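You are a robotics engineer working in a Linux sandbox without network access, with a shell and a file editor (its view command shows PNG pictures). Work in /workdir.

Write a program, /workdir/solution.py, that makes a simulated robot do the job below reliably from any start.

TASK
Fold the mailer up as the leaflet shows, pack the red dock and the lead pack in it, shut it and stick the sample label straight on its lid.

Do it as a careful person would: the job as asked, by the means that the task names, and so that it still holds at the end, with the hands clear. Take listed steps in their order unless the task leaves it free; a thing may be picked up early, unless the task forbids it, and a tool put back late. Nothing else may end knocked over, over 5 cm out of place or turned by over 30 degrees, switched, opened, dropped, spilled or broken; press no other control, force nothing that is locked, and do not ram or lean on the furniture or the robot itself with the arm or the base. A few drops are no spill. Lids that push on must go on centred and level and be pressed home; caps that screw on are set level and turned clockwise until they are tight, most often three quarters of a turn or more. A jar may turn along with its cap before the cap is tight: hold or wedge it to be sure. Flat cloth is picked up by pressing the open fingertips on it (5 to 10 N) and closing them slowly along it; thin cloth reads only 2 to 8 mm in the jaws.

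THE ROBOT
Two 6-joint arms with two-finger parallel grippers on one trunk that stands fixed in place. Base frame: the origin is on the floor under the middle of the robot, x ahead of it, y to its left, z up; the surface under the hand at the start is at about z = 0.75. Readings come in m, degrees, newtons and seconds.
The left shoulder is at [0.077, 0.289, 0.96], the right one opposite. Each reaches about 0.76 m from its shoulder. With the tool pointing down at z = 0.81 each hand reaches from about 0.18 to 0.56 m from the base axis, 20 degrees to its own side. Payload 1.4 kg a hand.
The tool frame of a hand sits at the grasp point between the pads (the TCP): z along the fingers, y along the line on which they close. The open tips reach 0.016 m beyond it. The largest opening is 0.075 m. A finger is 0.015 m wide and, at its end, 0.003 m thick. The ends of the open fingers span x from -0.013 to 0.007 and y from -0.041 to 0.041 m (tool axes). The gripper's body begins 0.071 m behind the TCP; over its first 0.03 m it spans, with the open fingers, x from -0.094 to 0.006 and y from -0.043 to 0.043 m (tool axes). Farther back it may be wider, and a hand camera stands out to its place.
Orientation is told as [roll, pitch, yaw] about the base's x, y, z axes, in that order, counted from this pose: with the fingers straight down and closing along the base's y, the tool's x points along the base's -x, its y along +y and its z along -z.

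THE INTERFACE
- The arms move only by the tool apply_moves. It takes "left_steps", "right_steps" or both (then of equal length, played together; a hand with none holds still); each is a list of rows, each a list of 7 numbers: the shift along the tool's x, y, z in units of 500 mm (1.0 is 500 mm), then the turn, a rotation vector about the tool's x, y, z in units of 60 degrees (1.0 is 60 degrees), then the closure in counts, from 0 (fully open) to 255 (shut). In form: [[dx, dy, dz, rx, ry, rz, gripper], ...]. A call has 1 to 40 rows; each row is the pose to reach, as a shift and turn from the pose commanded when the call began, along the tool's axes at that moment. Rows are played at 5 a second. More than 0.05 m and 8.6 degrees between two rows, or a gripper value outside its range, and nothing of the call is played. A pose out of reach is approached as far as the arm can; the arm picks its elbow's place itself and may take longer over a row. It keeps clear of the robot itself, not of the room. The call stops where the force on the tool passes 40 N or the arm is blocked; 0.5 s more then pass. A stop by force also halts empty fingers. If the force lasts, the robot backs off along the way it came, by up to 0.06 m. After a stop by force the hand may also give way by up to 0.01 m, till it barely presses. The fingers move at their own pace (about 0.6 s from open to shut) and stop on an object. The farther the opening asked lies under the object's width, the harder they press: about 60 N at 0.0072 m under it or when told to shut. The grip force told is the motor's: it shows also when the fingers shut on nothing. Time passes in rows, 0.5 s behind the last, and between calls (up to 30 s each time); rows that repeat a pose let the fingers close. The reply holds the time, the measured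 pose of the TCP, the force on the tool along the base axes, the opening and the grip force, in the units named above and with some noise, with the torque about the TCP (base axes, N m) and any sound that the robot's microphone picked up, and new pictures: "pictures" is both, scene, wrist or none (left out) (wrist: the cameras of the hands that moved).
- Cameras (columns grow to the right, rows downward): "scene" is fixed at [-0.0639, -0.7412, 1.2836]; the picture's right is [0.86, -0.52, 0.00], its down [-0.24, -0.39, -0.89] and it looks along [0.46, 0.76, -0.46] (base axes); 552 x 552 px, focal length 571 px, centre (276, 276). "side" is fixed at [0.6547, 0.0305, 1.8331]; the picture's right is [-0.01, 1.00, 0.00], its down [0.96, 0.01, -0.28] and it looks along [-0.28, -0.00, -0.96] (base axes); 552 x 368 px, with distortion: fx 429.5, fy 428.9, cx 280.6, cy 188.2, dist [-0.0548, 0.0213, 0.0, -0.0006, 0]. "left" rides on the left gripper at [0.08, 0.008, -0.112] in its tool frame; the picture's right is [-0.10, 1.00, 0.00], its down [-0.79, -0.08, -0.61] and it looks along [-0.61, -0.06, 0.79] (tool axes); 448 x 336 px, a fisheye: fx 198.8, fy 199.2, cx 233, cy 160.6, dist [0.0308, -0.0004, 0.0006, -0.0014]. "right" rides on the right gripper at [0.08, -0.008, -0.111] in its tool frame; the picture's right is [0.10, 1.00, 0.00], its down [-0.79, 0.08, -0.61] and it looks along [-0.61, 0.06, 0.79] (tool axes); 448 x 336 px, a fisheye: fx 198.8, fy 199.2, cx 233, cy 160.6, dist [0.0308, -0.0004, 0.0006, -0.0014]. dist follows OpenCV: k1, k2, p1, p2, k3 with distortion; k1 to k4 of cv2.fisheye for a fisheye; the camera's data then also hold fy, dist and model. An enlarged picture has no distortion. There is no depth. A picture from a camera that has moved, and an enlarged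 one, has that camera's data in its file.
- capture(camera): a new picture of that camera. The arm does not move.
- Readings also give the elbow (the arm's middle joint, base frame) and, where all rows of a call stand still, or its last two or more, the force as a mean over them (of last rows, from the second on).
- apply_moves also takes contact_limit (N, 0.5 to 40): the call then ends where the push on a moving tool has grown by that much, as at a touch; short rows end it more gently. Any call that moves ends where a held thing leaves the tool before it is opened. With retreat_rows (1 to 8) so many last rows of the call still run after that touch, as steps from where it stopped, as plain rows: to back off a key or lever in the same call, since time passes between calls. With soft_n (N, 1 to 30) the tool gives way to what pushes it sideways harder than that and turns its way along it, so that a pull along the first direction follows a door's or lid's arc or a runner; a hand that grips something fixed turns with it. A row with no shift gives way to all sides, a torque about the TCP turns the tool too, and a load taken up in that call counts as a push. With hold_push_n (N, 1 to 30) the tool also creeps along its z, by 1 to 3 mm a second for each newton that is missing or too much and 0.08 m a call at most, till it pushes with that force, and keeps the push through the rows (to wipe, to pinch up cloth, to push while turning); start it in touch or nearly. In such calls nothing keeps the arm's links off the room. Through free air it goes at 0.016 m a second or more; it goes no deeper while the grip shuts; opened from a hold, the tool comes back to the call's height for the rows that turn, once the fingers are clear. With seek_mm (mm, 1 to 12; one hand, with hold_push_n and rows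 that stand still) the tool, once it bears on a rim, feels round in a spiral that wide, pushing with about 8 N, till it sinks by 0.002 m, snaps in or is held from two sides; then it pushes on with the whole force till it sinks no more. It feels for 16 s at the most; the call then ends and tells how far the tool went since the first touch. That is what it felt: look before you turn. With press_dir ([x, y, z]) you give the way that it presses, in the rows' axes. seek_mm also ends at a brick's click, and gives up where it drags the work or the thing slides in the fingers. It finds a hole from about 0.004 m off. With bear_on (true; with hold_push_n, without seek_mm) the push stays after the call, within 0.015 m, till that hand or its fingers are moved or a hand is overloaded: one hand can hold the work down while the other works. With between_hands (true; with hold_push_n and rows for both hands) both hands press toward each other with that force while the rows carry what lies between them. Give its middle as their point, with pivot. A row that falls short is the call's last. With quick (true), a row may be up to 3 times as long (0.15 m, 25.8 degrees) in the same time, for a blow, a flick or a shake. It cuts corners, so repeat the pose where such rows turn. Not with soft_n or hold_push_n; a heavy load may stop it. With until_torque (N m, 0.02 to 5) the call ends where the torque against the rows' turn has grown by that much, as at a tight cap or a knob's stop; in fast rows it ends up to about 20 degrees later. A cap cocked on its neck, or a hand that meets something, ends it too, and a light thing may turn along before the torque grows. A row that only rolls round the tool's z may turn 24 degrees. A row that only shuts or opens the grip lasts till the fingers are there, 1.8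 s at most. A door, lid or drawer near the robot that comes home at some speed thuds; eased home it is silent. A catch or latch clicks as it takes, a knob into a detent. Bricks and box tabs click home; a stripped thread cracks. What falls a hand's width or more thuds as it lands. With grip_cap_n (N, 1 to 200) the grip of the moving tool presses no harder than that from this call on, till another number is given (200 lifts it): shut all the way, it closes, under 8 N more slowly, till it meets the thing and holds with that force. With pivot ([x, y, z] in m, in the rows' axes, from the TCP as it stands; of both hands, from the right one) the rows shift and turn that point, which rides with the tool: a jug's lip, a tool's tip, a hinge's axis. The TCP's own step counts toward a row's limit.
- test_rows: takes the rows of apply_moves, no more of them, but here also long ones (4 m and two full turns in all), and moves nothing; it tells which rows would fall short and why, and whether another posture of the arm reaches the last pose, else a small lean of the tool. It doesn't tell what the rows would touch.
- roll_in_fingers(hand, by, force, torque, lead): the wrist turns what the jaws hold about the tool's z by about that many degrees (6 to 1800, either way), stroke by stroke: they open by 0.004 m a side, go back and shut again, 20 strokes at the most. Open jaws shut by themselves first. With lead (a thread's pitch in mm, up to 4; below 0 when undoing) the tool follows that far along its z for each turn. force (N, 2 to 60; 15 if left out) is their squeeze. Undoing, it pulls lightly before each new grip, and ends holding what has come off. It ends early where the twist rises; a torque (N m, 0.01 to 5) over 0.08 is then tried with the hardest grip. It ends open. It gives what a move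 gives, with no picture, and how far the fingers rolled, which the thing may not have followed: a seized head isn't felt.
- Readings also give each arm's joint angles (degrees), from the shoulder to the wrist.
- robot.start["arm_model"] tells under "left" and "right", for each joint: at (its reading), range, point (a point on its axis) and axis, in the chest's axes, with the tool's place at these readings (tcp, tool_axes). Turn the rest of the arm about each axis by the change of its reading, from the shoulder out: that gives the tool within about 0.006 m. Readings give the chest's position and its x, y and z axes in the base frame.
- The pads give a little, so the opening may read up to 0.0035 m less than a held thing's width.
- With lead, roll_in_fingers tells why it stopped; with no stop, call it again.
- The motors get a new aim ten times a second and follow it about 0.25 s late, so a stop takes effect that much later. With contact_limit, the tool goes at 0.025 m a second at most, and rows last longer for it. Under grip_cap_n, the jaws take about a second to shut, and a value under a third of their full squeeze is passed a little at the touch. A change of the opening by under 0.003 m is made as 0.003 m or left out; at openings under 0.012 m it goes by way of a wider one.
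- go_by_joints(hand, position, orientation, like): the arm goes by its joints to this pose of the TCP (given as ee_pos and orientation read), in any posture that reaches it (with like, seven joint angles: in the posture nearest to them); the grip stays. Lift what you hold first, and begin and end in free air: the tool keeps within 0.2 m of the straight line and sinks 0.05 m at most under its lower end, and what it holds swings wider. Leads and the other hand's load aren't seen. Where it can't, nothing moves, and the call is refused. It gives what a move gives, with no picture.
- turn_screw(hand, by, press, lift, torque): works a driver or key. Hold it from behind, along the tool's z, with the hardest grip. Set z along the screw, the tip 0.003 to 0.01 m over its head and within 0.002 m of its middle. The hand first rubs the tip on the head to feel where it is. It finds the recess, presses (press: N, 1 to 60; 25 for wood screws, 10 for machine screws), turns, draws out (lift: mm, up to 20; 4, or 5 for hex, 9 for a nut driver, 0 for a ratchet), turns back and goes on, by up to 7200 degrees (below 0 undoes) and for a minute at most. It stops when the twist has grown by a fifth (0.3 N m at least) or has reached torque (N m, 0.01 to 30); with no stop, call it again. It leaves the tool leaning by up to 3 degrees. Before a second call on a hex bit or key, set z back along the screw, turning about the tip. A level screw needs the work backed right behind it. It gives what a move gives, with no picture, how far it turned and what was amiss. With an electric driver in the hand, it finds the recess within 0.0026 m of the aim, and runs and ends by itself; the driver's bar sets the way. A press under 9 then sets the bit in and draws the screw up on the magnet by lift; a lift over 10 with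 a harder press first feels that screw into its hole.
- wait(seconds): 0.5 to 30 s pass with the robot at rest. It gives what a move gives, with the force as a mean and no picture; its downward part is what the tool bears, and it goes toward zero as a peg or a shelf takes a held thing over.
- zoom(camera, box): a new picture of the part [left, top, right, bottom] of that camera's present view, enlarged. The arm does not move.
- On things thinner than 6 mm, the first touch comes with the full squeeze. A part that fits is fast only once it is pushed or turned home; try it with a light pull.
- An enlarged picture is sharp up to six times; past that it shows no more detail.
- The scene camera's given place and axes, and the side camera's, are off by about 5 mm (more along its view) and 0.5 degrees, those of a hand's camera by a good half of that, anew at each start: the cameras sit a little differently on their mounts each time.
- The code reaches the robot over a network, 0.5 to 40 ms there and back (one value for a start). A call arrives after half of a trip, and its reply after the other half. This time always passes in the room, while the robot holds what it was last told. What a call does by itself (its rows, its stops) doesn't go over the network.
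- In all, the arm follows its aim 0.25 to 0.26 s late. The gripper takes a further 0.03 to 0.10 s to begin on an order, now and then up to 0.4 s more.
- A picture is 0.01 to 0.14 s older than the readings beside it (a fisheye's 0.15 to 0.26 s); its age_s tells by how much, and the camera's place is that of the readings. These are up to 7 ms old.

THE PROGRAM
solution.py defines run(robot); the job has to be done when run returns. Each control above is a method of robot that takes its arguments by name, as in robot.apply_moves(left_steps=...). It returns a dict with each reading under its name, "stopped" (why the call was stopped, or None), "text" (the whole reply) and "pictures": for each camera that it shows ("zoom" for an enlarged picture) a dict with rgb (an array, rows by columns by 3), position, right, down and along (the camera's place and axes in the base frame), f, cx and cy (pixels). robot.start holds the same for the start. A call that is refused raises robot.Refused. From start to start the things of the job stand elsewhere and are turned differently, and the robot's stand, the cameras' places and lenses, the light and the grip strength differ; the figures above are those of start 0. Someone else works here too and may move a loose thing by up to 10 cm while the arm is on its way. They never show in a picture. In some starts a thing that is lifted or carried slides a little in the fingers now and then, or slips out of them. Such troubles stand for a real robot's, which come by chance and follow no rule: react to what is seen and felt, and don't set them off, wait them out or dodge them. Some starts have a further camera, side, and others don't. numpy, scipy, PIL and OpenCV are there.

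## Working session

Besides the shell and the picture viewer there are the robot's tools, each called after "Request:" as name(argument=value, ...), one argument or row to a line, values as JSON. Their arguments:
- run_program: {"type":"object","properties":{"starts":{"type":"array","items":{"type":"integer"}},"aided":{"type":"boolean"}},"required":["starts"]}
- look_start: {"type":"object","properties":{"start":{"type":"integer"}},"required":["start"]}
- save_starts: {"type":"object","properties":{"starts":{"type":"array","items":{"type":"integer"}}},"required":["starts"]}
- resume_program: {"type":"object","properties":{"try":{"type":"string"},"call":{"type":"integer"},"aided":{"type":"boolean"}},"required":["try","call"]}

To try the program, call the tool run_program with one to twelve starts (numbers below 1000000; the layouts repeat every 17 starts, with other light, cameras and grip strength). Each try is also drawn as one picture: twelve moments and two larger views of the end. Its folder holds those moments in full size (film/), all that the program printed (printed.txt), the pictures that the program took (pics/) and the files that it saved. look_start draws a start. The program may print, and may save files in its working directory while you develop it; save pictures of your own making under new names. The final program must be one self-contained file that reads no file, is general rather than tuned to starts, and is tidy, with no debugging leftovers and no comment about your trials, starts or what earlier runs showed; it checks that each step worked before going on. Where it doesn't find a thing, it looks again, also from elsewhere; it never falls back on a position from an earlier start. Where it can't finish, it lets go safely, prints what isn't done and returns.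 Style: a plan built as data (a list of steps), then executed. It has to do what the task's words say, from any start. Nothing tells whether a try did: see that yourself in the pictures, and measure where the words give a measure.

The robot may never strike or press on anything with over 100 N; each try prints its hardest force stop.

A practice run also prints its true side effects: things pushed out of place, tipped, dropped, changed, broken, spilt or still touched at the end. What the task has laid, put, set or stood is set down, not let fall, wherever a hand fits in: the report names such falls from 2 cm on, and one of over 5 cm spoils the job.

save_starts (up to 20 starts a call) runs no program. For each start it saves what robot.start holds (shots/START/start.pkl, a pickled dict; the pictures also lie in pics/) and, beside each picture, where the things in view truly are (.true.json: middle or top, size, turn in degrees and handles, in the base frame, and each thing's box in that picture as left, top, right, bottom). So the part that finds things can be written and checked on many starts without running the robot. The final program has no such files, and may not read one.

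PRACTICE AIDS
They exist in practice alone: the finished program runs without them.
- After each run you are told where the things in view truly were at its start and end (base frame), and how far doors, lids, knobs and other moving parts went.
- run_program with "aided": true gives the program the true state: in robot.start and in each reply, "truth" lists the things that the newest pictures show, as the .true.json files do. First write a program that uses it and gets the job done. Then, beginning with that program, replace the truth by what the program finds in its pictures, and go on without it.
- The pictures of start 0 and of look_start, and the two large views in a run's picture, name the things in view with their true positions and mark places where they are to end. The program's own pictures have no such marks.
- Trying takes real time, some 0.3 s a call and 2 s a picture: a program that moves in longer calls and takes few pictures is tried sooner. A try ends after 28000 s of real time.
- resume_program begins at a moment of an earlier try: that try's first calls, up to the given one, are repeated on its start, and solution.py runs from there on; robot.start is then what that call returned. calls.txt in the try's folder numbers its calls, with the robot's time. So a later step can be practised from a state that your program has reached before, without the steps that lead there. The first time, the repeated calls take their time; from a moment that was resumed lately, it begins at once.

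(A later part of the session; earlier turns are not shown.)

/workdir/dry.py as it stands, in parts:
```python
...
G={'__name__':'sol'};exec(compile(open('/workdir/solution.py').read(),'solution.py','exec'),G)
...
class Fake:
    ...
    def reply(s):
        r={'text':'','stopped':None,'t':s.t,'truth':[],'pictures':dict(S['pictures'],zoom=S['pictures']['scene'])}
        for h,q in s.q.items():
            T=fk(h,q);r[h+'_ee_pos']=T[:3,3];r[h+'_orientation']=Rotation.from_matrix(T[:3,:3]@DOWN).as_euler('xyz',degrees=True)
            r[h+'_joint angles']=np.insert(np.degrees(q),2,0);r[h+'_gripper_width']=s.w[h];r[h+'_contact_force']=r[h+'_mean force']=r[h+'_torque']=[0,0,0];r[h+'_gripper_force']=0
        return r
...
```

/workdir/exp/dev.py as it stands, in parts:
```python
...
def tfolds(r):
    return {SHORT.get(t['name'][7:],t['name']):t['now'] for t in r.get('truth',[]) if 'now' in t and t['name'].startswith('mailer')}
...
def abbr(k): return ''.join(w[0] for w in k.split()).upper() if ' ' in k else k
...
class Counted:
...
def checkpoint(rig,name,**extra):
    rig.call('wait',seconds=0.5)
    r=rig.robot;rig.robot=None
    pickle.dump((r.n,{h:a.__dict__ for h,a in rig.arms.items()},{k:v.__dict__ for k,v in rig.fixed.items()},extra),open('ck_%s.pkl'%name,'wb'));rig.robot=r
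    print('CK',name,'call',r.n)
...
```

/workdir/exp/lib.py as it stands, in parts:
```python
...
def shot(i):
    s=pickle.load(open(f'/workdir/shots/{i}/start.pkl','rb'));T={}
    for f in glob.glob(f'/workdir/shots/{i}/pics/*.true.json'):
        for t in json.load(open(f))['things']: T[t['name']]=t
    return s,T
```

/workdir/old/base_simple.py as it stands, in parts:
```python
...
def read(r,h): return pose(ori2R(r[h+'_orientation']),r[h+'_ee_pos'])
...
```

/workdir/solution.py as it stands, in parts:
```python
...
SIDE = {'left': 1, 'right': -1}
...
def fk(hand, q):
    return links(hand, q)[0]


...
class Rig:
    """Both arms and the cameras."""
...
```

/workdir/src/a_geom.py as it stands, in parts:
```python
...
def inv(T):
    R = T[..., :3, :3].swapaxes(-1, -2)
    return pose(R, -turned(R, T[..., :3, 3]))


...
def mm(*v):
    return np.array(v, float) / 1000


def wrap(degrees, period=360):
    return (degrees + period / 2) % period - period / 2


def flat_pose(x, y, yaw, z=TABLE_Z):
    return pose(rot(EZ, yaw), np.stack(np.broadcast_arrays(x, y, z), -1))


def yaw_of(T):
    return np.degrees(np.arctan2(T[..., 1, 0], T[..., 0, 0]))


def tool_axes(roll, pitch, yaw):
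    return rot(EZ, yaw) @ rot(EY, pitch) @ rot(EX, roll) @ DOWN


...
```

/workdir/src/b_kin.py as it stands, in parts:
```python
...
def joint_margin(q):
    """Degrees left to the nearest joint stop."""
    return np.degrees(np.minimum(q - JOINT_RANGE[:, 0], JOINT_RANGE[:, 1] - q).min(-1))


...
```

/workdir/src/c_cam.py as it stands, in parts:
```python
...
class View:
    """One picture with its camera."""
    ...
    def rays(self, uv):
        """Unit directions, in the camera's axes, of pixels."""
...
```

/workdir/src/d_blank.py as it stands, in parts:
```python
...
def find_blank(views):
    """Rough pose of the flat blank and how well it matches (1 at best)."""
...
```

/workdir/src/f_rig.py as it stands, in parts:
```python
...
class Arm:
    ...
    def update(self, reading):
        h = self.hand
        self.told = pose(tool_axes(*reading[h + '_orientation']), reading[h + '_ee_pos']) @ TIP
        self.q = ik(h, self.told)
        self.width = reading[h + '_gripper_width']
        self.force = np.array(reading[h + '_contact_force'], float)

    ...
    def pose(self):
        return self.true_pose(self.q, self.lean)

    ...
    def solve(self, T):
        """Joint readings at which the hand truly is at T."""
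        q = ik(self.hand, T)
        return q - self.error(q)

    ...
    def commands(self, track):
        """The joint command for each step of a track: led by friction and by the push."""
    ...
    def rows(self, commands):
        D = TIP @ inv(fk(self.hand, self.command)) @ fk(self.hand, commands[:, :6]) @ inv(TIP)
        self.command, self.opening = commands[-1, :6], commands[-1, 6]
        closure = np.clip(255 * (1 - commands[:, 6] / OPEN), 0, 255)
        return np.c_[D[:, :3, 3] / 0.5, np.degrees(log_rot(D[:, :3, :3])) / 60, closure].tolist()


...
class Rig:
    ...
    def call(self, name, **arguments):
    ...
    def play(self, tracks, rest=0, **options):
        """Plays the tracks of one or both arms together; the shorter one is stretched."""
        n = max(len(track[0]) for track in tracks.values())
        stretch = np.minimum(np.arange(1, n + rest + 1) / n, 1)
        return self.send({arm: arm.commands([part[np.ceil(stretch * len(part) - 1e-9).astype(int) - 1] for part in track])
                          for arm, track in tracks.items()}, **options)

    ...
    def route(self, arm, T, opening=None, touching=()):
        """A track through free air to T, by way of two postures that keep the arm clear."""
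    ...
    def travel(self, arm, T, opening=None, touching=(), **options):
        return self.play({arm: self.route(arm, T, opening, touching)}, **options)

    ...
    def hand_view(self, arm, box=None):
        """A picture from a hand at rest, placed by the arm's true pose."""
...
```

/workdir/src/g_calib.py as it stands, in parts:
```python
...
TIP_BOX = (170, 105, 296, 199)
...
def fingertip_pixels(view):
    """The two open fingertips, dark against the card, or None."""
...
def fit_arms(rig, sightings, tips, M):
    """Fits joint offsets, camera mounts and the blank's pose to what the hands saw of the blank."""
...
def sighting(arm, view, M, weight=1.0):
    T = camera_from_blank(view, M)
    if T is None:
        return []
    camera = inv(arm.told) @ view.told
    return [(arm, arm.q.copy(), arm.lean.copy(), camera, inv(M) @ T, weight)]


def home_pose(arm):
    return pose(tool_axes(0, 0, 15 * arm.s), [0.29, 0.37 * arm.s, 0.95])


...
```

```bash
cd /workdir && cat src/e_room.py src/f_rig.py src/g_calib.py src/h_stroke.py
```

```text
# ---------------------------------------------------------------- room for the arms
def slab(outline, low, high):
    """The bounding planes of a convex outline that is thick from low to high."""
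    corners = cv2.convexHull(np.float32(outline)[:, :2] * 1000)
    corners = cv2.approxPolyDP(corners, 1.5, True)[:, 0] / 1000
    sides = np.insert(ConvexHull(corners).equations, 2, 0, 1)
    return np.r_[np.resize(sides, (8, 4)), [[0, 0, 1, -high], [0, 0, -1, low]]]


def block(T, length, width, low, high):
    return slab(np.array([[1, 1], [1, -1], [-1, -1], [-1, 1]]) * [length / 2, width / 2], low, high) @ inv(T)


PANEL_SLABS = np.array([slab(outline, 0, CARD) for _, _, _, outline in PANELS.values()])
SHELF = block(np.eye(4), 0.31, 0.94, 0.0, 0.925)
WANTED = np.clip(0.15 * FROM_TIP, 0.002, 0.015)


def slab_distances(slabs, points):
    d = (slabs.swapaxes(0, 1).reshape(-1, 4).astype(np.float32) @ np.c_[points, np.ones(len(points))].T.astype(np.float32))
    d = d.reshape(10, len(slabs), -1)
    side, face = d[:8].max(0), d[8:].max(0)
    return np.hypot(np.maximum(side, 0), np.maximum(face, 0)) + np.minimum(np.maximum(side, face), 0)


class Room:
    """The mailer as it was last seen, and what else stands on the bench."""

    def __init__(self):
        self.M, self.folds, self.things = None, {}, {}

    def crowding(self, balls, folds=None, touching=(), reach=0.03):
        """For each arm in a batch: 0 with room to spare, 1 where it touches something, more where it cuts into it.

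        The last bit of the fingers may touch what is named in touching."""
        names, slabs = ['shelf', *self.things], [SHELF, *self.things.values()]
        if self.M is not None:
            for k, (name, T) in enumerate(panel_poses(self.M, {**self.folds, **(folds or {})}).items()):
                if T[2, 2] < 0.999 or abs(T[2, 3] - TABLE_Z) > 0.002:
                    names.append(name)
                    slabs.append(PANEL_SLABS[k] @ inv(T))
        near = balls[:, :-4]
        d = slab_distances(np.array(slabs), near.reshape(-1, 3)).reshape(len(slabs), len(balls), -1)
        d = np.concatenate([d, [near[..., 2] - TABLE_Z - CARD]]) - RADII[:-4]
        for k, name in enumerate(names + ['bench']):
            if name in touching:
                d[k][:, FROM_TIP[:-4] < (0.015 if name == 'bench' else reach)] = 1
        return np.maximum(1 - d.min(0) / WANTED[:-4], 0).max(1)


def arm_crowding(balls, others):
    """The same against balls of the other arm."""
    others = others.reshape(-1, 3)
    radii, from_tip = np.resize(RADII, len(others)), np.resize(FROM_TIP, len(others))
    A, B = balls.reshape(-1, 3).astype(np.float32) - others[0], others.astype(np.float32) - others[0]
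    close = slab_near(A, B, 0.11)
    if not close.any():
        return np.zeros(len(balls))
    B, radii, from_tip = B[close], radii[close], from_tip[close]
    A, B = A.astype(np.float32), B.astype(np.float32)
    d = np.sqrt(np.maximum((A * A).sum(1)[:, None] - 2 * A @ B.T + (B * B).sum(1), 0)) - radii.astype(np.float32)
    return np.maximum(1 - (d.min(1).reshape(len(balls), -1) - RADII) / 0.018, 0).max(1)


def slab_near(A, B, reach):
    return ((B > A.min(0) - reach) & (B < A.max(0) + reach)).all(1)


def strain(q):
    """0 for joints well inside their range, 1 at a stop."""
    return np.maximum(1 - joint_margin(q) / 12, 0)


# ---------------------------------------------------------------- motion
NO_PUSH = np.zeros(3)


class Arm:
    """One arm: its readings, its command, and how its true pose differs from what is read."""

    def __init__(self, hand, reading):
        self.hand, self.s = hand, SIDE[hand]
        self.offset, self.lean, self.mount = np.zeros(6), np.zeros(6), np.eye(4)
        self.opening = OPEN
        self.update(reading)
        self.relax()

    def update(self, reading):
        h = self.hand
        self.told = pose(tool_axes(*reading[h + '_orientation']), reading[h + '_ee_pos']) @ TIP
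        self.q = ik(h, self.told)
        self.width = reading[h + '_gripper_width']
        self.force = np.array(reading[h + '_contact_force'], float)

    def relax(self):
        """The command has become the measured pose."""
        self.command, self.aim, self.push = self.q.copy(), self.q.copy(), NO_PUSH

    def error(self, q, lean=0.0):
        return self.offset + SAG * gravity_load(self.hand, q) - BACKLASH * lean

    def true_pose(self, q, lean=0.0):
        return fk(self.hand, q + self.error(q, lean))

    @property
    def pose(self):
        return self.true_pose(self.q, self.lean)

    @property
    def goal(self):
        return self.true_pose(self.aim)

    def solve(self, T):
        """Joint readings at which the hand truly is at T."""
        q = ik(self.hand, T)
        return q - self.error(q)

    def bodies(self, T=None, opening=None, push=None):
        """The arm's balls where it truly is and where its command lies."""
        T, opening, push = (self.goal, self.opening, self.push) if T is None else (T, opening, push)
        q = self.solve(T)
        return arm_balls(self.hand, np.stack([ik(self.hand, T), q + give(self.hand, q, push)]), opening)

    def commands(self, track):
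        """The joint command for each step of a track: led by friction and by the push."""
        q, openings, pushes = track
        leans, last = [], self.aim if self.push.any() else self.q
        for step in q:
            self.lean = np.clip(self.lean + (step - last) / np.radians(0.2), -1, 1)
            leans.append(self.lean)
            last = step
        self.aim, self.push = q[-1], pushes[-1]
        return np.c_[q + FRICTION * np.array(leans) + BACKLASH * np.array(leans) + give(self.hand, q, pushes), openings]

    def rows(self, commands):
        D = TIP @ inv(fk(self.hand, self.command)) @ fk(self.hand, commands[:, :6]) @ inv(TIP)
        self.command, self.opening = commands[-1, :6], commands[-1, 6]
        closure = np.clip(255 * (1 - commands[:, 6] / OPEN), 0, 255)
        return np.c_[D[:, :3, 3] / 0.5, np.degrees(log_rot(D[:, :3, :3])) / 60, closure].tolist()


def resample(values, counts):
    """Each stretch between two rows of values cut into so many steps."""
    return np.concatenate([np.linspace(a, b, n + 1)[1:] for a, b, n in zip(values, values[1:], counts)])


def steps_for(poses, step, turn):
    distance, angle = gap(poses[:-1], poses[1:])
    return np.ceil(np.maximum(np.maximum(distance / step, angle / turn), 1e-6)).astype(int)


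class Rig:
    """Both arms, the cameras and the room."""

    def __init__(self, robot):
        self.robot, self.reply, self.room = robot, robot.start, Room()
        self.arms = {hand: Arm(hand, robot.start) for hand in SIDE}
        self.left, self.right = self.arms.values()

    def other(self, arm):
        return self.right if arm is self.left else self.left

    def call(self, name, **arguments):
        reply = getattr(self.robot, name)(**arguments)
        if 'left_ee_pos' in reply:
            for line in reply['text'].split('\n'):  # DEV
                if line and not line.startswith(('t:', 'left_', 'right_', 'chest', 'left joints', 'right joints')):  # DEV
                    print('   !', self.robot.n, line[:170])  # DEV
            self.reply = reply
            for arm in self.arms.values():
                arm.update(reply)
        return reply

    def send(self, commands, **options):
        """Plays joint commands of one or both arms, in rows that are short enough."""
        commands = {arm: np.r_[[[*arm.command, arm.opening]], c] for arm, c in commands.items()}
        counts = np.max([steps_for(fk(arm.hand, c[:, :6]) @ inv(TIP), 0.042, 7.5) for arm, c in commands.items()], 0)
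        commands = {arm: resample(c, counts) for arm, c in commands.items()}
        for k in range(0, counts.sum(), 40):
            reply = self.call('apply_moves', **{arm.hand + '_steps': arm.rows(c[k:k + 40]) for arm, c in commands.items()}, **options)
            if reply['stopped'] or 'out of reach' in reply['text']:
                for arm in commands:
                    self.call('go_by_joints', hand=arm.hand, position=list(self.reply[arm.hand + '_ee_pos']),
                              orientation=list(self.reply[arm.hand + '_orientation']))
                    arm.relax()
                raise Trouble('a move fell short: %s' % (reply['stopped'] or 'out of reach'))
        return reply

    def play(self, tracks, rest=0, **options):
        """Plays the tracks of one or both arms together; the shorter one is stretched."""
        n = max(len(track[0]) for track in tracks.values())
        stretch = np.minimum(np.arange(1, n + rest + 1) / n, 1)
        return self.send({arm: arm.commands([part[np.ceil(stretch * len(part) - 1e-9).astype(int) - 1] for part in track])
                          for arm, track in tracks.items()}, **options)

    def line(self, arm, poses, opening=None, push=NO_PUSH, step=0.028, turn=5.0):
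        """A track along straight lines through the poses."""
        poses = np.r_[[arm.goal], np.reshape(poses, (-1, 4, 4))]
        extras = np.zeros((len(poses), 4))
        extras[0], extras[1:, 0], extras[1:, 1:] = [arm.opening, *arm.push], arm.opening if opening is None else opening, push
        change = np.diff(extras, axis=0)
        counts = np.maximum(steps_for(poses, step, turn), np.ceil(np.maximum(norm(change[:, 1:]) / 2.5, abs(change[:, 0]) / 0.008))).astype(int)
        q = arm.solve(np.concatenate([blend(A, B, np.arange(1, n + 1) / n) for A, B, n in zip(poses, poses[1:], counts)]))
        if joint_margin(q).min() < 1:
            raise Trouble('the %s hand cannot reach %s' % (arm.hand, np.round(poses[-1, :3, 3], 2)))
        extras = resample(extras, counts)
        return q, extras[:, 0], extras[:, 1:]

    def move(self, arm, poses, opening=None, push=NO_PUSH, step=0.028, turn=5.0, **options):
        return self.play({arm: self.line(arm, poses, opening, push, step, turn)}, **options)

    def route(self, arm, T, opening=None, touching=()):
        """A track through free air to T, by way of two postures that keep the arm clear."""
        opening = arm.opening if opening is None else opening
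        first, last, others = arm.aim, arm.solve(T), self.other(arm).bodies()
        if joint_margin(last) < 1:
            raise Trouble('the %s hand cannot reach %s' % (arm.hand, np.round(T[:3, 3], 2)))
        scale = np.radians([12, 12, 15, 15, 15, 20])

        def curve(X, t):
            t = t[:, None]
            return first + (last - first) * t + 3 * t * (1 - t) * scale * ((1 - t) * X[:, None, :6] + t * X[:, None, 6:])

        def opening_at(t):
            return arm.opening + (opening - arm.opening) * np.clip(3 * t - 1, 0, 1)

        def tightness(X):
            t = (1 - np.cos(np.linspace(0, np.pi, 22))) / 2
            q = curve(X, t)
            balls = arm_balls(arm.hand, q + arm.error((first + last) / 2), opening_at(t))
            balls = balls.reshape(-1, *balls.shape[2:])
            tight = np.maximum(self.room.crowding(balls, touching=touching), arm_crowding(balls, others)).reshape(len(X), -1)
            tips = balls[:, 0].reshape(len(X), -1, 3)
            away = np.minimum(norm(tips - tips[:, :1]), norm(tips - tips[:, -1:]))
            loose = self.room.crowding(balls - np.clip(0.3 * away, 0, 0.02).reshape(-1, 1, 1) * EZ, touching=touching).reshape(len(X), -1)
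            return np.maximum(np.maximum(tight, 0.6 * np.minimum(loose, 1.5)), strain(q))

        def cost(X):
            tight = tightness(X)
            return (tight ** 2).max(1) + (tight ** 2).mean(1) + 0.01 * (X ** 2).sum(1)
        x = np.zeros(12)
        straight = tightness(x[None])[0]
        if straight.max() > max(0.3, straight[0], straight[-1]) + 0.05:
            x = search(cost, 12, count=24, rounds=6)[1]
            if tightness(x[None]).max() > max(0.92, straight[0] + 0.1):
                raise Trouble('no way for the %s hand to %s' % (arm.hand, np.round(T[:3, 3], 2)))
        t = np.linspace(0, 1, 41)
        distance, angle = gap(*(lambda P: (P[:-1], P[1:]))(fk(arm.hand, curve(x[None], t)[0])))
        length = np.r_[0, np.cumsum(np.maximum(distance / 0.034, angle / 6.5) + 1e-6)]
        n = int(np.ceil(length[-1])) + 2
        even = np.arange(1, n + 1) / n
        t = np.interp(length[-1] * (even - 0.1 * np.sin(2 * np.pi * even) / np.pi), length, t)
        return curve(x[None], t)[0], opening_at(t), np.zeros((n, 3))

    def travel(self, arm, T, opening=None, touching=(), **options):
        return self.play({arm: self.route(arm, T, opening, touching)}, **options)

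    def grip(self, arm, opening, **options):
        arm.opening = opening
        return self.send({arm: np.array([[*arm.command, opening]] * 2)}, **options)

    def settle(self, arm, tolerance=0.0012, tries=3):
        """Nudges each joint until the free hand is where it was sent."""
        for _ in range(tries):
            if gap(arm.pose, arm.goal)[0] < tolerance:
                break
            miss = arm.aim + BACKLASH * arm.lean - arm.q
            onward = miss * arm.lean > 0
            back = ~onward & (np.abs(miss) > np.radians([0.3, 0.15, 0.17, 0.3, 0.4, 0.6]))
            arm.lean = np.where(back, np.sign(miss), arm.lean)
            lead = np.where(back, arm.aim + (0.9 * FRICTION + BACKLASH) * arm.lean, arm.command + miss * onward)
            self.send({arm: np.array([[*lead, arm.opening]])})

    def hand_view(self, arm, box=None):
        """A picture from a hand at rest, placed by the arm's true pose."""
        if box is None:
            view = View(self.call('capture', camera=arm.hand)['pictures'][arm.hand])
        else:
            view = View(self.call('zoom', camera=arm.hand, box=[int(v) for v in box])['pictures']['zoom'])
        view.T = arm.pose @ arm.mount @ inv(arm.told) @ view.told
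        return view


# ---------------------------------------------------------------- calibration on the flat blank
TIP_BOX = (170, 105, 296, 199)
TIP_CORNERS = np.array([mm(5.5, -38.8, -0.3), mm(5.5, 38.8, -0.3)])


def fingertip_pixels(view):
    """The two open fingertips, dark against the card, or None."""
    red = view.smooth[..., 0]
    h, w = red.shape
    dark = (red < 0.5 * np.percentile(red[:h // 3], 50)) & ~is_bench(view.smooth)
    count, labels = cv2.connectedComponents(cv2.morphologyEx(dark.astype(np.uint8), cv2.MORPH_OPEN, np.ones((3, 3))))
    fingers = np.isin(labels, np.setdiff1d(labels[-5], [0]))
    tips = []
    for half in (np.arange(w) < w / 2, np.arange(w) >= w / 2):
        v, u = np.nonzero(fingers & half)
        if len(v) < 500:
            return None
        tip = np.array([u[v < v.min() + 4].mean(), v.min() - 0.5])
        if not is_card(view.colours(tip + np.array([[0, -6.], [-7, -4], [7, -4]]))).all():
            return None
        tips.append(tip)
    return np.array(tips)


def fit_arms(rig, sightings, tips, M):
    """Fits joint offsets, camera mounts and the blank's pose to what the hands saw of the blank."""
    spread = np.r_[np.radians([1.5, 2, 2, 4, 4, 2]), np.radians([0.5] * 3), [0.005] * 3]

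    def unpack(x):
        for k, arm in enumerate(rig.arms.values()):
            y = x[3 + 12 * k:15 + 12 * k] * spread
            arm.offset, arm.mount = y[:6], pose(rv(y[6:9]), y[9:])
        return M @ flat_pose(0.03 * x[0], 0.03 * x[1], 3 * x[2], 0)

    def misfit(x):
        blank, r = unpack(x), [x]
        for arm, q, lean, camera, on_blank, weight in sightings:
            seen, model = blank @ on_blank @ inv(camera) @ inv(arm.mount), arm.true_pose(q, lean)
            r += [weight * (seen - model)[:3, 3] / 0.0013, weight * log_rot(seen[:3, :3].T @ model[:3, :3]) / np.radians(0.25)]
        for arm, camera, rays in tips:
            r.append((unit(apply(inv(arm.mount @ camera), TIP_CORNERS)) - rays).ravel() / 0.001)
        return np.concatenate(r)
    fit = least_squares(misfit, np.zeros(27), loss='soft_l1', f_scale=2, max_nfev=15)
    return unpack(fit.x), misfit(fit.x)


def sighting(arm, view, M, weight=1.0):
    T = camera_from_blank(view, M)
    if T is None:
        return []
    camera = inv(arm.told) @ view.told
    return [(arm, arm.q.copy(), arm.lean.copy(), camera, inv(M) @ T, weight)]


def home_pose(arm):
    return pose(tool_axes(0, 0, 15 * arm.s), [0.29, 0.37 * arm.s, 0.95])


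def calibrate(rig):
    views = {k: View(v) for k, v in rig.reply['pictures'].items()}
    rig.play({arm: rig.swing(arm, home_pose(arm)) for arm in rig.arms.values()})
    rig.fixed = {k: View(rig.call('capture', camera=k)['pictures'][k]) for k in views if k not in SIDE}
    M, score = find_blank(list(rig.fixed.values()))
    sightings, tips = [], []
    for arm in rig.arms.values():
        s = arm.s
        for k, (x, y, z, roll, pitch, yaw) in enumerate([(40, 0, 100, 0, 0, 0), (20, 0, 55, 0, 0, 40), (-70, 0, 60, 10, -25, 70), (80, -30, 60, 0, -25, 20),
                                        (20, 130, 70, -35, -10, -20), (0, 80, 60, 20, -10, -40)]):
            T = M @ pose(tool_axes(-s * roll, pitch, -s * yaw), mm(x, s * y, z))
            if arm.margin(T) < 5:
                continue
            rig.play({arm: rig.swing(arm, T)}, rest=1)
            sightings += sighting(arm, rig.hand_view(arm), M)
            if k == 1:
                view = rig.hand_view(arm, TIP_BOX)
                found = fingertip_pixels(view)
                if found is not None:
                    tips.append((arm, inv(arm.told) @ view.told, view.rays(found)))
            if k == 0:
                M, _ = fit_arms(rig, sightings, tips, M)
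        rig.move(arm, shift(mm(0, 0, 60)) @ arm.goal)
        rig.play({arm: rig.swing(arm, home_pose(arm))})
    M, r = fit_arms(rig, sightings, tips, M)
    print(len(sightings), len(tips), np.sqrt((r[27:] ** 2).mean()))
    return M


# ---------------------------------------------------------------- strokes
PAD, TIPS = mm(5.5, 0, 0), mm(5.5, 2.5, 0)       # half the size of a pad's end and of the shut fingertips


def key(point, axes, opening=SHUT, push=NO_PUSH, folds=None, centre=NO_PUSH, half=TIPS, toward=-EZ, share=0.0, back=0.0):
    """One moment of a stroke.

    The hand, turned like axes, has its point centre at point; of a patch round centre, the corner that leads
    toward is meant. share blends the stroke's first and last free turn. back draws the hand back along its fingers."""
    return dict(point=np.array(point, float), axes=axes, opening=opening, push=np.array(push, float), folds=folds or {},
                centre=centre, half=half, toward=toward, share=share, back=back)


class Stroke:
    """A hand's way, told in the frame of the work, with some freedom in how the hand is turned.

    freedom holds rotation vectors (degrees) for its beginning and its end; slide holds shifts of the whole way."""

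    def __init__(self, arm, frame, keys, freedom, touching, slide=(), reach=0.03):
        self.arm, self.frame, self.keys, self.touching, self.reach = arm, frame, keys, touching, reach
        self.freedom = [np.radians(np.reshape(f, (-1, 3))) for f in freedom]
        self.slide = np.reshape(slide, (-1, 3))
        self.size = sum(map(len, self.freedom)) + len(self.slide)
        self.x = np.zeros(self.size)
        self.openings = np.array([k['opening'] for k in keys])
        self.pushes = np.array([k['push'] for k in keys]) @ frame[:3, :3].T

    def poses(self, X=None):
        if X is None:
            return self.poses(self.x[None])[:, 0]
        first, change, slide = np.split(2 * np.tanh(X / 2), np.cumsum([len(f) for f in self.freedom]), 1)
        poses = []
        for k in self.keys:
            R = rv(k['share'] * change @ self.freedom[1]) @ rv(first @ self.freedom[0]) @ k['axes']
            corner = k['centre'] + k['half'] * np.tanh(8 * k['toward'] @ R) + k['back'] * EZ
            poses.append(self.frame @ pose(R, k['point'] + slide @ self.slide - turned(R, corner)))
        return np.array(poses)

    def bodies(self):
        return self.arm.bodies(self.poses(), self.openings, self.pushes)

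    def tightness(self, X, room, others):
        """How tight the way is at each key: 0 with room to spare, 1 at a touch or a joint's stop."""
        arm, tight = self.arm, []
        for n, (k, T, push) in enumerate(zip(self.keys, self.poses(X), self.pushes)):
            q = ik(arm.hand, T)
            balls, led = arm_balls(arm.hand, q, k['opening']), q - arm.offset + give(arm.hand, q, push)
            parts = [room.crowding(balls, k['folds'], self.touching, self.reach), strain(q - arm.offset), strain(led)]
            if others is not None:
                near = others[min(n, len(others) - 1)]
                parts += [arm_crowding(balls, near)] + [arm_crowding(arm_balls(arm.hand, led, k['opening']), near)] * bool(push.any())
            tight.append(np.max(parts, 0))
        return np.array(tight)

    def choose(self, room, others=None, spread=1.0):
        """Picks the free turns; others holds the other arm's balls for each key, or once for all."""
        def cost(X):
            tight = self.tightness(X, room, others) ** 2
            return tight.max(0) + 0.3 * tight.mean(0) + 0.02 * (X ** 2).sum(1)
        self.cost, self.x = search(cost, self.size, self.x, count=50, rounds=6, spread=spread)
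        self.tight = self.tightness(self.x[None], room, others).max()
        return self


def best_of(strokes, room, others=None):
    return min((s.choose(room, others) for s in strokes), key=lambda s: s.cost)


def plan_pair(room, strokes, holds):
    """The best of the working hand's strokes with the best of the other hand's holds."""
    pairs = []
    for stroke in sorted((s.choose(room) for s in strokes), key=lambda s: s.cost)[:2]:
        if pairs and stroke.cost > pairs[0][0]:
            break
        hold = best_of(holds([k['folds'] for k in stroke.keys]), room, [stroke.bodies()])
        for _ in range(3):
            if hold.tight < 0.4:
                break
            stroke.choose(room, [hold.bodies()[:, :3]], 0.6)
            hold.choose(room, [stroke.bodies()], 0.6)
        pairs.append((max(stroke.cost, hold.cost), stroke, hold))
    _, stroke, hold = min(pairs, key=lambda p: p[0])
    print('   plan', stroke.arm.hand, round(stroke.tight, 2), stroke.x.round(1), round(hold.tight, 2), hold.x.round(1))  # DEV
    if max(stroke.tight, hold.tight) > 0.9:
        raise Trouble('there is no room for both hands')
    return stroke, hold
```

```bash
cd /workdir && cat exp/dev.py dry.py exp/e11.py exp/lib.py mk.sh last.sh mont.py
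```

```text
import pickle, os
np.set_printoptions(precision=3, suppress=True, linewidth=170)
def save(name,img): cv2.imwrite(name+'.png',np.ascontiguousarray(img[...,::-1]))
def fzoom(rig,cn,p,rad,name=None):
    V=rig.fixed[cn]
    u,v=V.project(p);k=V.f[0]*rad/np.linalg.norm(p-V.T[:3,3]);a=V.size[0]/V.size[1]
    r=rig.call('zoom',camera=cn,box=[int(max(0,u-k*a)),int(max(0,v-k)),int(min(V.size[0],u+k*a)),int(min(V.size[1],v+k))])
    if name: save(name,r['pictures']['zoom']['rgb'])
    return r
SHORT={'front wall':'front','back wall':'back','lid':'lid','tuck flap':'tuck'}
for _s in SIDE:
    SHORT.update({_s+' front ear':'front ear '+_s,_s+' back ear':'back ear '+_s,_s+' lid wing':'wing '+_s,_s+' outer wall':'outer '+_s,_s+' wall top':'top '+_s,_s+' inner wall':'inner '+_s})
def tfolds(r):
    return {SHORT.get(t['name'][7:],t['name']):t['now'] for t in r.get('truth',[]) if 'now' in t and t['name'].startswith('mailer')}
def tM(r):
    for t in r.get('truth',[]):
        if t['name']=='mailer': return t['centre'],t['yaw']+90,t['tilt']
def abbr(k): return ''.join(w[0] for w in k.split()).upper() if ' ' in k else k
def tstr(r): return ' '.join('%s=%.0f'%(abbr(k),v) for k,v in sorted(tfolds(r).items()) if abs(v)>0.7)+' M=%s'%(tM(r),)
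class Counted:
    def __init__(s,robot,n=0): s.robot=robot;s.n=n;s.start=robot.start;s.Refused=robot.Refused
    def __getattr__(s,k):
        f=getattr(s.robot,k)
        def g(**kw):
            s.n+=1
            return f(**kw)
        return g
def checkpoint(rig,name,**extra):
    rig.call('wait',seconds=0.5)
    r=rig.robot;rig.robot=None
    pickle.dump((r.n,{h:a.__dict__ for h,a in rig.arms.items()},{k:v.__dict__ for k,v in rig.fixed.items()},extra),open('ck_%s.pkl'%name,'wb'));rig.robot=r
    print('CK',name,'call',r.n)
def restore(robot,path):
    n,arms,fixed,extra=pickle.load(open('/workdir/runs/'+path,'rb'))
    rig=Rig(Counted(robot,n))
    for h in arms: rig.arms[h].__dict__.update(arms[h])
    rig.fixed={}
    for k,d in fixed.items(): v=View.__new__(View);v.__dict__=d;rig.fixed[k]=v
    return rig,extra
def hand_pose(p,fingers,camera):
    z=unit(fingers);x=unit(np.asarray(camera,float)-z*(z@np.asarray(camera,float)))
    return pose(np.array([x,np.cross(z,x),z]).T,mm(*p))
def at(T,p): return pose(T[:3,:3],mm(*p))
def rel(M,a): return ((inv(M)@a.pose)[:3,3]*1e3).round(1)
def above(rig,a,T,up=90,opening=SHUT):
    rig.play({a:rig.swing(a,shift(mm(0,0,up))@T,opening)})
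"""dry.py RUN/ck.pkl : runs solution.py on an ideal fake robot (reach check only)"""
import sys,pickle,io,contextlib,traceback,os
import numpy as np
G={'__name__':'sol'};exec(compile(open('/workdir/solution.py').read(),'solution.py','exec'),G)
globals().update({k:G[k] for k in('fk','ik','pose','rv','Rotation','DOWN','FRICTION','BACKLASH')})
n,arms,fixed,extra=pickle.load(open('/workdir/runs/'+sys.argv[1],'rb'))
S=pickle.load(open('/workdir/shots/9/start.pkl','rb'))
class Fake:
    class Refused(Exception): pass
    def __init__(s):
        s.cmd={h:a['command'].copy() for h,a in arms.items()};s.q={h:a['q'].copy() for h,a in arms.items()};s.t=0;s.w={h:a['width'] for h,a in arms.items()};s.start=s.reply()
    def reply(s):
        r={'text':'','stopped':None,'t':s.t,'truth':[],'pictures':dict(S['pictures'],zoom=S['pictures']['scene'])}
        for h,q in s.q.items():
            T=fk(h,q);r[h+'_ee_pos']=T[:3,3];r[h+'_orientation']=Rotation.from_matrix(T[:3,:3]@DOWN).as_euler('xyz',degrees=True)
            r[h+'_joint angles']=np.insert(np.degrees(q),2,0);r[h+'_gripper_width']=s.w[h];r[h+'_contact_force']=r[h+'_mean force']=r[h+'_torque']=[0,0,0];r[h+'_gripper_force']=0
        return r
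    def apply_moves(s,**k):
        for h in s.q:
            if h+'_steps' in k:
                rows=np.array(k[h+'_steps']);assert len(rows)<=40
                Ds=[np.eye(4)]+[pose(rv(np.radians(60*r[3:6])),0.5*r[:3]) for r in rows]
                for A,B in zip(Ds,Ds[1:]):
                    d,a=G['gap'](A,B)
                    if d>0.05 or a>8.6: print('ROW TOO LONG',h,d,a)
                s.cmd[h]=s.cmd[h]@Ds[-1];s.w[h]=0.075*(1-rows[-1,6]/255);n=len(rows)
                s.q[h]=RIG[0].arms[h].aim.copy()
        s.t+=0.5+0.2*n
        return s.reply()
    def __getattr__(s,k): return lambda **kw:s.reply()
RIG=[];_i=G['Rig'].__init__
def init(self,*a): _i(self,*a);RIG[:]=[self]
G['Rig'].__init__=init
os.makedirs('/tmp/dry',exist_ok=True);os.chdir('/tmp/dry')
f=Fake();out=io.StringIO()
try:
    with contextlib.redirect_stdout(out): G['run'](f)
    print('dry ok, t=%.0f'%f.t)
except Exception: print(out.getvalue()[-300:]);print(''.join(traceback.format_exc().splitlines(True)[3:])[-700:])
for l in out.getvalue().splitlines():
    if 'TOO LONG' in l or 'CLASH' in l: print(l)
def run(robot):
    rig,X=restore(robot,'008_start9/ck_cal.pkl');M=X['M'];L,R=rig.left,rig.right
    Y=-22
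    H=hand_pose((40,-10,7),(0.0,-1.2,-1),(-1,0.6,0))
    above(rig,L,M@H);rig.move(L,M@H);rig.move(L,M@at(H,(40,-10,3)),step=0.005,push=(0,0,-14))
    print(rel(M,L))
    rig.call('capture',camera='side')
    for lean,side,op in((4,12,0.05),(4,25,0.05),(9,0,0.05),(4,0,0.05)):
        F=pose(rot(EX,side)@rot(EY,-lean),0*EX)@hand_pose((0,0,0),(0,0,-1),(0,-1,0))
        O=shift(-mm(5 if side else 0,np.sign(F[0,1])*(2.5 if op==0 else -500*op),0))
        P=lambda p:M@at(F,p)@O
        now=lambda:(inv(M)@R.pose@inv(O))[:3,3]*1e3
        def go(p,f=(0,0,0)):
            rig.move(R,P(p),step=0.003,push=M[:3,:3]@f);return '%.1f,%.1f:%.1f'%(*now()[::2],tfolds(rig.reply).get('front',0))
        try:
            rig.move(R,P((-123,Y,25)),opening=op) if (lean,side)!=(4,12) else above(rig,R,P((-123,Y,8)),17,op)
            rig.move(R,P((-121,Y,8)));rig.settle(R)
            go((-121,Y,2),(0,0,-2));out=[go((-115,Y,2),(6,0,-2))]
            p0=now();r=64
            for th in(5,9,13,17):
                c,s=np.cos(np.radians(th)),np.sin(np.radians(th))
                out.append(go(p0+(r-r*c+0.1*th,0,r*s),(5*c,0,-5*s+1)))
                if now()[0]>-100: break
            print(lean,side,op,out)
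            if (lean,side)!=(4,0): go((-125,Y,20));print(tstr(rig.reply).split('M=')[0])
        except Trouble as e: print('CLASH',lean,side,e)
    for th in(22,28,35,45,55):
        c,s=np.cos(np.radians(th)),np.sin(np.radians(th))
        print(th,go(p0+(r-r*c+0.1*th,0,r*s),(5*c,0,-5*s+1.5)),R.force)
    O=shift(-mm(0,np.sign(F[0,1])*-10,0));r=52
    F=pose(rot(EX,20)@rot(EY,-15),0*EX)@hand_pose((0,0,0),(0,0,-1),(0,-1,0))
    Q=lambda t:(-51-r*np.cos(np.radians(t)),Y,r*np.sin(np.radians(t)))
    rig.move(R,P(Q(40)),opening=0.02,step=0.005)
    O=shift(-mm(0,np.sign(F[0,1])*2.5,0))
    rig.move(R,P(Q(10)),step=0.005);print(tstr(rig.reply));rig.grip(R,SHUT)
    for th in(60,75,90,105,120,135):
        go(Q(th-12));print(th,go(Q(th)),R.force,go(Q(th-40)))
    go((-130,Y,50))
    for k in range(3): rig.call('wait',seconds=10);print(tstr(rig.reply))
import glob,pickle,json,os,time,sys
for _f in sorted(glob.glob('/workdir/src/[a-x]_*.py')): exec(compile(open(_f).read(),_f,'exec'))
exec(open('/workdir/exp/dev.py').read())
def shot(i):
    s=pickle.load(open(f'/workdir/shots/{i}/start.pkl','rb'));T={}
    for f in glob.glob(f'/workdir/shots/{i}/pics/*.true.json'):
        for t in json.load(open(f))['things']: T[t['name']]=t
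    return s,T
#!/bin/bash
# ./mk.sh exp/x.py : library + dev helpers + experiment
cd /workdir; cat src/[a-x]_*.py exp/dev.py "$@" > solution.py; python3 -m py_compile solution.py
#!/bin/bash
ls -d /workdir/runs/*/ | sort -V | tail -n ${1:-1} | head -1
import sys
from PIL import Image, ImageDraw
def mont(files,out,cols,scale=1.0,label=True):
    ims=[Image.open(f).convert('RGB') for f in files]
    ims=[i.resize((int(i.width*scale),int(i.height*scale)),Image.LANCZOS) for i in ims]
    w=max(i.width for i in ims);h=max(i.height for i in ims)
    rows=(len(ims)+cols-1)//cols
    M=Image.new('RGB',(w*cols,h*rows))
    d=ImageDraw.Draw(M)
    for k,i in enumerate(ims):
        M.paste(i,((k%cols)*w,(k//cols)*h))
        if label: d.text(((k%cols)*w+3,(k//cols)*h+3),files[k].replace('runs/','').replace('pics/','')[-34:],fill=(255,255,0))
    M.save(out)
if __name__=='__main__':
    mont(sys.argv[4:],sys.argv[1],int(sys.argv[2]),float(sys.argv[3]))
```

View /workdir/start0/pics/000_scene.png

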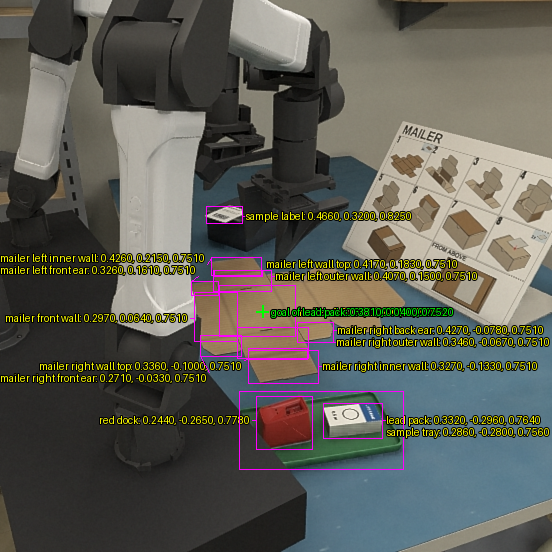

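```bash
cd /workdir && ls v runs shots/9 shots/9/pics runs/023_start9 && python3 -c "
import json
d=json.load(open('shots/9/pics/000_side.true.json'))
for t in d['things']: print({k:v for k,v in t.items() if k!='box'})
print([k for k in d if k!='things'])
"; cat exp/maps.py
```

```text
runs:
002_start0
003_start3
004_start0
005_start9
007_start9
008_start9
009_start9
010_start9
011_start9
012_start9
013_start9
014_start9
015_start9
016_start9
017_start9
018_start9
019_start9
020_start9
021_start9
022_start9
023_start9

runs/023_start9:
calls.txt
film
film.png
pics
printed.txt
solution.py

shots/9:
pics
start.pkl

shots/9/pics:
000_left.json
000_left.png
000_left.true.json
000_right.json
000_right.png
000_right.true.json
000_scene.json
000_scene.png
000_scene.true.json
000_side.json
000_side.png
000_side.true.json

v:
a.png
b.png
b0.png
b1.png
b2.png
b3.png
b4.png
b5.png
cal.pkl
cal2.pkl
rect.png
{'name': 'mailer', 'centre': [0.413, 0.03, 0.751], 'size': [0.161, 0.102, 0.002], 'yaw': -87.0, 'tilt': 0, 'foot_top_z': [0.75, 0.752]}
{'name': 'red dock', 'centre': [0.404, -0.253, 0.779], 'size': [0.044, 0.066, 0.048], 'yaw': 143.0, 'tilt': 1, 'foot_top_z': [0.755, 0.804]}
{'name': 'mailer inside', 'top': [0.417, 0.03, 0.752], 'size': [0.122, 0.076], 'yaw': -87.0}
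{'name': 'lead pack', 'centre': [0.344, -0.325, 0.765], 'size': [0.036, 0.07, 0.02], 'yaw': 137.0, 'tilt': 1, 'foot_top_z': [0.754, 0.775]}
{'name': 'sample label', 'centre': [0.396, 0.39, 0.825], 'size': [0.06, 0.08, 0.0], 'yaw': -60.0, 'tilt': 0, 'foot_top_z': [0.824, 0.826]}
{'name': 'mailer right inner wall', 'centre': [0.423, -0.15, 0.751], 'handles': [[0.424, -0.174, 0.751]], 'moves': 'turns', 'axis': [-1.0, -0.05, 0.0], 'pivot': [0.421, -0.119, 0.751], 'now': -0.1, 'shut_open': [90.0, 0.0]}
{'name': 'sample tray', 'centre': [0.375, -0.288, 0.757], 'size': [0.11, 0.2, 0.012], 'yaw': 140.0, 'tilt': 1, 'foot_top_z': [0.75, 0.764]}
{'name': 'mailer right wall top', 'centre': [0.421, -0.117, 0.751], 'moves': 'turns', 'axis': [-1.0, -0.05, 0.0], 'pivot': [0.421, -0.114, 0.751], 'now': -0.1, 'shut_open': [90.0, 0.0]}
{'name': 'mailer right front ear', 'centre': [0.337, -0.075, 0.751], 'handles': [[0.342, -0.091, 0.751]], 'moves': 'turns', 'axis': [-1.0, -0.05, 0.0], 'pivot': [0.334, -0.052, 0.751], 'now': 0.0, 'shut_open': [90.0, 0.0]}
{'name': 'mailer right outer wall', 'centre': [0.419, -0.083, 0.751], 'moves': 'turns', 'axis': [-1.0, -0.05, 0.0], 'pivot': [0.418, -0.05, 0.751], 'now': 0.1, 'shut_open': [90.0, 0.0]}
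{'name': 'mailer left front ear', 'centre': [0.327, 0.127, 0.751], 'handles': [[0.33, 0.143, 0.751]], 'moves': 'turns', 'axis': [1.0, 0.05, 0.0], 'pivot': [0.326, 0.104, 0.751], 'now': 0.0, 'shut_open': [90.0, 0.0]}
{'name': 'mailer front wall', 'centre': [0.331, 0.026, 0.751], 'moves': 'turns', 'axis': [-0.05, 1.0, 0.0], 'pivot': [0.362, 0.028, 0.751], 'now': 0.0, 'shut_open': [90.0, 0.0]}
{'name': 'mailer right back ear', 'centre': [0.5, -0.066, 0.751], 'handles': [[0.497, -0.083, 0.751]], 'moves': 'turns', 'axis': [-1.0, -0.05, 0.0], 'pivot': [0.501, -0.044, 0.751], 'now': -0.0, 'shut_open': [90.0, 0.0]}
{'name': 'mailer left outer wall', 'centre': [0.407, 0.143, 0.751], 'moves': 'turns', 'axis': [1.0, 0.05, 0.0], 'pivot': [0.409, 0.111, 0.751], 'now': 0.0, 'shut_open': [90.0, 0.0]}
{'name': 'mailer left wall top', 'centre': [0.406, 0.177, 0.751], 'moves': 'turns', 'axis': [1.0, 0.05, 0.0], 'pivot': [0.406, 0.175, 0.751], 'now': -0.0, 'shut_open': [90.0, 0.0]}
{'name': 'mailer left inner wall', 'centre': [0.404, 0.211, 0.751], 'handles': [[0.403, 0.235, 0.751]], 'moves': 'turns', 'axis': [1.0, 0.05, 0.0], 'pivot': [0.406, 0.18, 0.751], 'now': -0.0, 'shut_open': [90.0, 0.0]}
['time_s']
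exec(open('exp/lib.py').read())
for z in(0,0.065,0.12,0.18):
    o=[]
    for tilt in(-30,-15,0,15,30,45,60,75):
        rs=[r for r in np.arange(0.1,0.8,0.01) if joint_margin(ik('left',pose(tool_axes(0,-tilt,0),[0.06+r,0.3,.75+z])@shift(-TIP)))>3]
        o.append('%d:%.2f-%.2f'%(tilt,min(rs),max(rs)) if rs else '%d:none'%tilt)
    print(z,*o)
tiles=[]
for i in range(17):
    s,T=shot(i);v=View(s['pictures']['side']);st=0.003
    xs=np.arange(1.0,-0.05,-st);ys=np.arange(0.7,-0.65,-st)
    g=np.stack(np.meshgrid(xs,ys,[.75],indexing='ij'),-1)[:,:,0];uv=v.project(g);im=(v.colours(uv)*v.inside(uv)[...,None]).astype('u1').copy()
    px=lambda x,y:(int((0.7-y)/st),int((1.0-x)/st))
    for y in(.3,-.3): cv2.circle(im,px(.06,y),4,(255,0,0),-1);cv2.circle(im,px(.06,y),int(.5/st),(255,255,0),1)
    cv2.circle(im,px(.35,0),3,(0,255,0),-1);cv2.putText(im,str(i),(5,20),0,0.7,(255,255,255),2);tiles.append(im)
tiles+=[0*im]*3
save('v/a',np.vstack([np.hstack(tiles[k:k+4]) for k in range(0,20,4)]))
```

```bash
cd /workdir && python3 - <<'E'
import re
p='src/g_calib.py';s=open(p).read()
i=s.index('def calibrate(rig):')
s=s[:i]+'''CALIBRATION_POSES = [(40, 0, 100, 0, 0, 0), (20, 0, 55, 0, 0, 40), (-70, 0, 60, 10, -25, 70), (80, -30, 60, 0, -25, 20),
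                     (20, 130, 70, -35, -10, -20), (0, 80, 60, 20, -10, -40)]


def calibrate(rig):
    views = {k: View(v) for k, v in rig.reply['pictures'].items()}
    rig.play({arm: rig.route(arm, home_pose(arm)) for arm in rig.arms.values()})
    rig.fixed = {k: View(rig.call('capture', camera=k)['pictures'][k]) for k in views if k not in SIDE}
    M, score = find_blank(list(rig.fixed.values()))
    sightings, tips = [], []
    for arm in rig.arms.values():
        s = arm.s
        for k, (x, y, z, roll, pitch, yaw) in enumerate(CALIBRATION_POSES):
            T = M @ pose(tool_axes(-s * roll, pitch, -s * yaw), mm(x, s * y, z))
            if joint_margin(arm.solve(T)) < 5:
                continue
            rig.travel(arm, T, rest=1)
            sightings += sighting(arm, rig.hand_view(arm), M)
            if k == 1:
                view = rig.hand_view(arm, TIP_BOX)
                found = fingertip_pixels(view)
                if found is not None:
                    tips.append((arm, inv(arm.told) @ view.told, view.rays(found)))
            if k == 0:
                M, _ = fit_arms(rig, sightings, tips, M)
        rig.travel(arm, home_pose(arm))
    M, r = fit_arms(rig, sightings, tips, M)
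    print(len(sightings), len(tips), np.sqrt((r[27:] ** 2).mean()))  # DEV
    rig.room.M = M


'''
open(p,'w').write(s)
p='exp/dev.py';s=open(p).read()
i=s.index('def checkpoint');j=s.index('def hand_pose')
s=s[:i]+'''def checkpoint(rig,name,**extra):
    rig.call('wait',seconds=0.5)
    rest={k:v for k,v in rig.__dict__.items() if k not in('robot','reply','arms','left','right','room','fixed')}
    pickle.dump((rig.robot.n,{h:a.__dict__ for h,a in rig.arms.items()},{k:v.__dict__ for k,v in rig.fixed.items()},extra,rig.room.__dict__,rest),open('ck_%s.pkl'%name,'wb'))
    print('CK',name,'call',rig.robot.n)
def restore(robot,path):
    n,arms,fixed,extra,room,rest=pickle.load(open('/workdir/runs/'+path,'rb'))
    rig=Rig(Counted(robot,n));rig.room.__dict__.update(room);rig.__dict__.update(rest)
    for h in arms: rig.arms[h].__dict__.update(arms[h])
    rig.fixed={}
    for k,d in fixed.items(): v=View.__new__(View);v.__dict__=d;rig.fixed[k]=v
    return rig,extra
def true_M(r):
    T={t['name']:t for t in r.get('truth',[])}
    if 'mailer' not in T: return None
    c=T['mailer']['centre'];yaws=[T['mailer']['yaw']+90]
    for n,o in(('front wall',90),('back wall',-90),('left outer wall',0),('right outer wall',180)):
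        if 'mailer '+n in T: a=T['mailer '+n]['axis'];yaws.append(yaws[0]+wrap(np.degrees(np.arctan2(a[1],a[0]))-o-yaws[0]))
    return flat_pose(c[0],c[1],np.mean(yaws))
def true_look(rig,expect={}):
    """aided stand-in for the cameras"""
    r=rig.call('capture',camera='side')
    if not r.get('truth'): rig.room.folds.update(expect);return
    f=tfolds(r);M=true_M(r)
    if len(f)<16 or M is None: r=rig.call('capture',camera='scene');f.update(tfolds(r));M=true_M(r) if M is None else M
    rig.room.folds.update(f)
    if M is not None:
        if not hasattr(rig,'tfix'): rig.tfix=inv(M)@rig.room.M
        rig.room.M=M@rig.tfix
    print('  ',' '.join('%s=%.0f'%(abbr(k),v) for k,v in sorted(rig.room.folds.items()) if abs(v)>1.5),'M',(rig.room.M[:2,3]*1e3).round(),round(float(yaw_of(rig.room.M)),1))
'''+s[j:s.index('def above')]
open(p,'w').write(s)
p='dry.py';s=open(p).read()
s=s.replace("n,arms,fixed,extra=pickle","n,arms,fixed,extra,*_=pickle").replace("s.cmd={h:a['command'].copy() for h,a in arms.items()};","")
s=s.replace("T=fk(h,q);","T=fk(h,q)@G['inv'](G['TIP']);").replace("s.cmd[h]=s.cmd[h]@Ds[-1];","")
s=s.replace("print('dry ok, t=%.0f'%f.t)","print('dry ok, t=%.0f'%f.t, out.getvalue()[-int(sys.argv[2]):] if len(sys.argv)>2 else '')")
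open(p,'w').write(s)
E
cat > exp/c0.py <<'E'
def run(robot):
    rig=Rig(Counted(robot));calibrate(rig);true_look(rig)
    print(rig.tfix[:3,3]*1e3,yaw_of(rig.tfix),[np.degrees(a.offset) for a in rig.arms.values()])
    checkpoint(rig,'cal')
E
./mk.sh exp/c0.py && cat > /tmp/t.py <<'E'
exec(open('exp/lib.py').read())
s,T=shot(9)
class R: start=s
rig=Rig(R)
t=time.time()
for a in rig.arms.values():
    q,o,p=rig.route(a,home_pose(a));print(len(q),time.time()-t)
    print(np.array(a.rows(a.commands((q,o,p))))[-1])
E
python3 /tmp/t.py
```

```text
11 0.0028400421142578125
[-0.078  0.551  0.081 -0.03  -0.045 -0.254  0.   ]
8 0.0059320926666259766
[ 0.109 -0.367 -0.013 -0.017 -0.047  0.252  0.   ]
```

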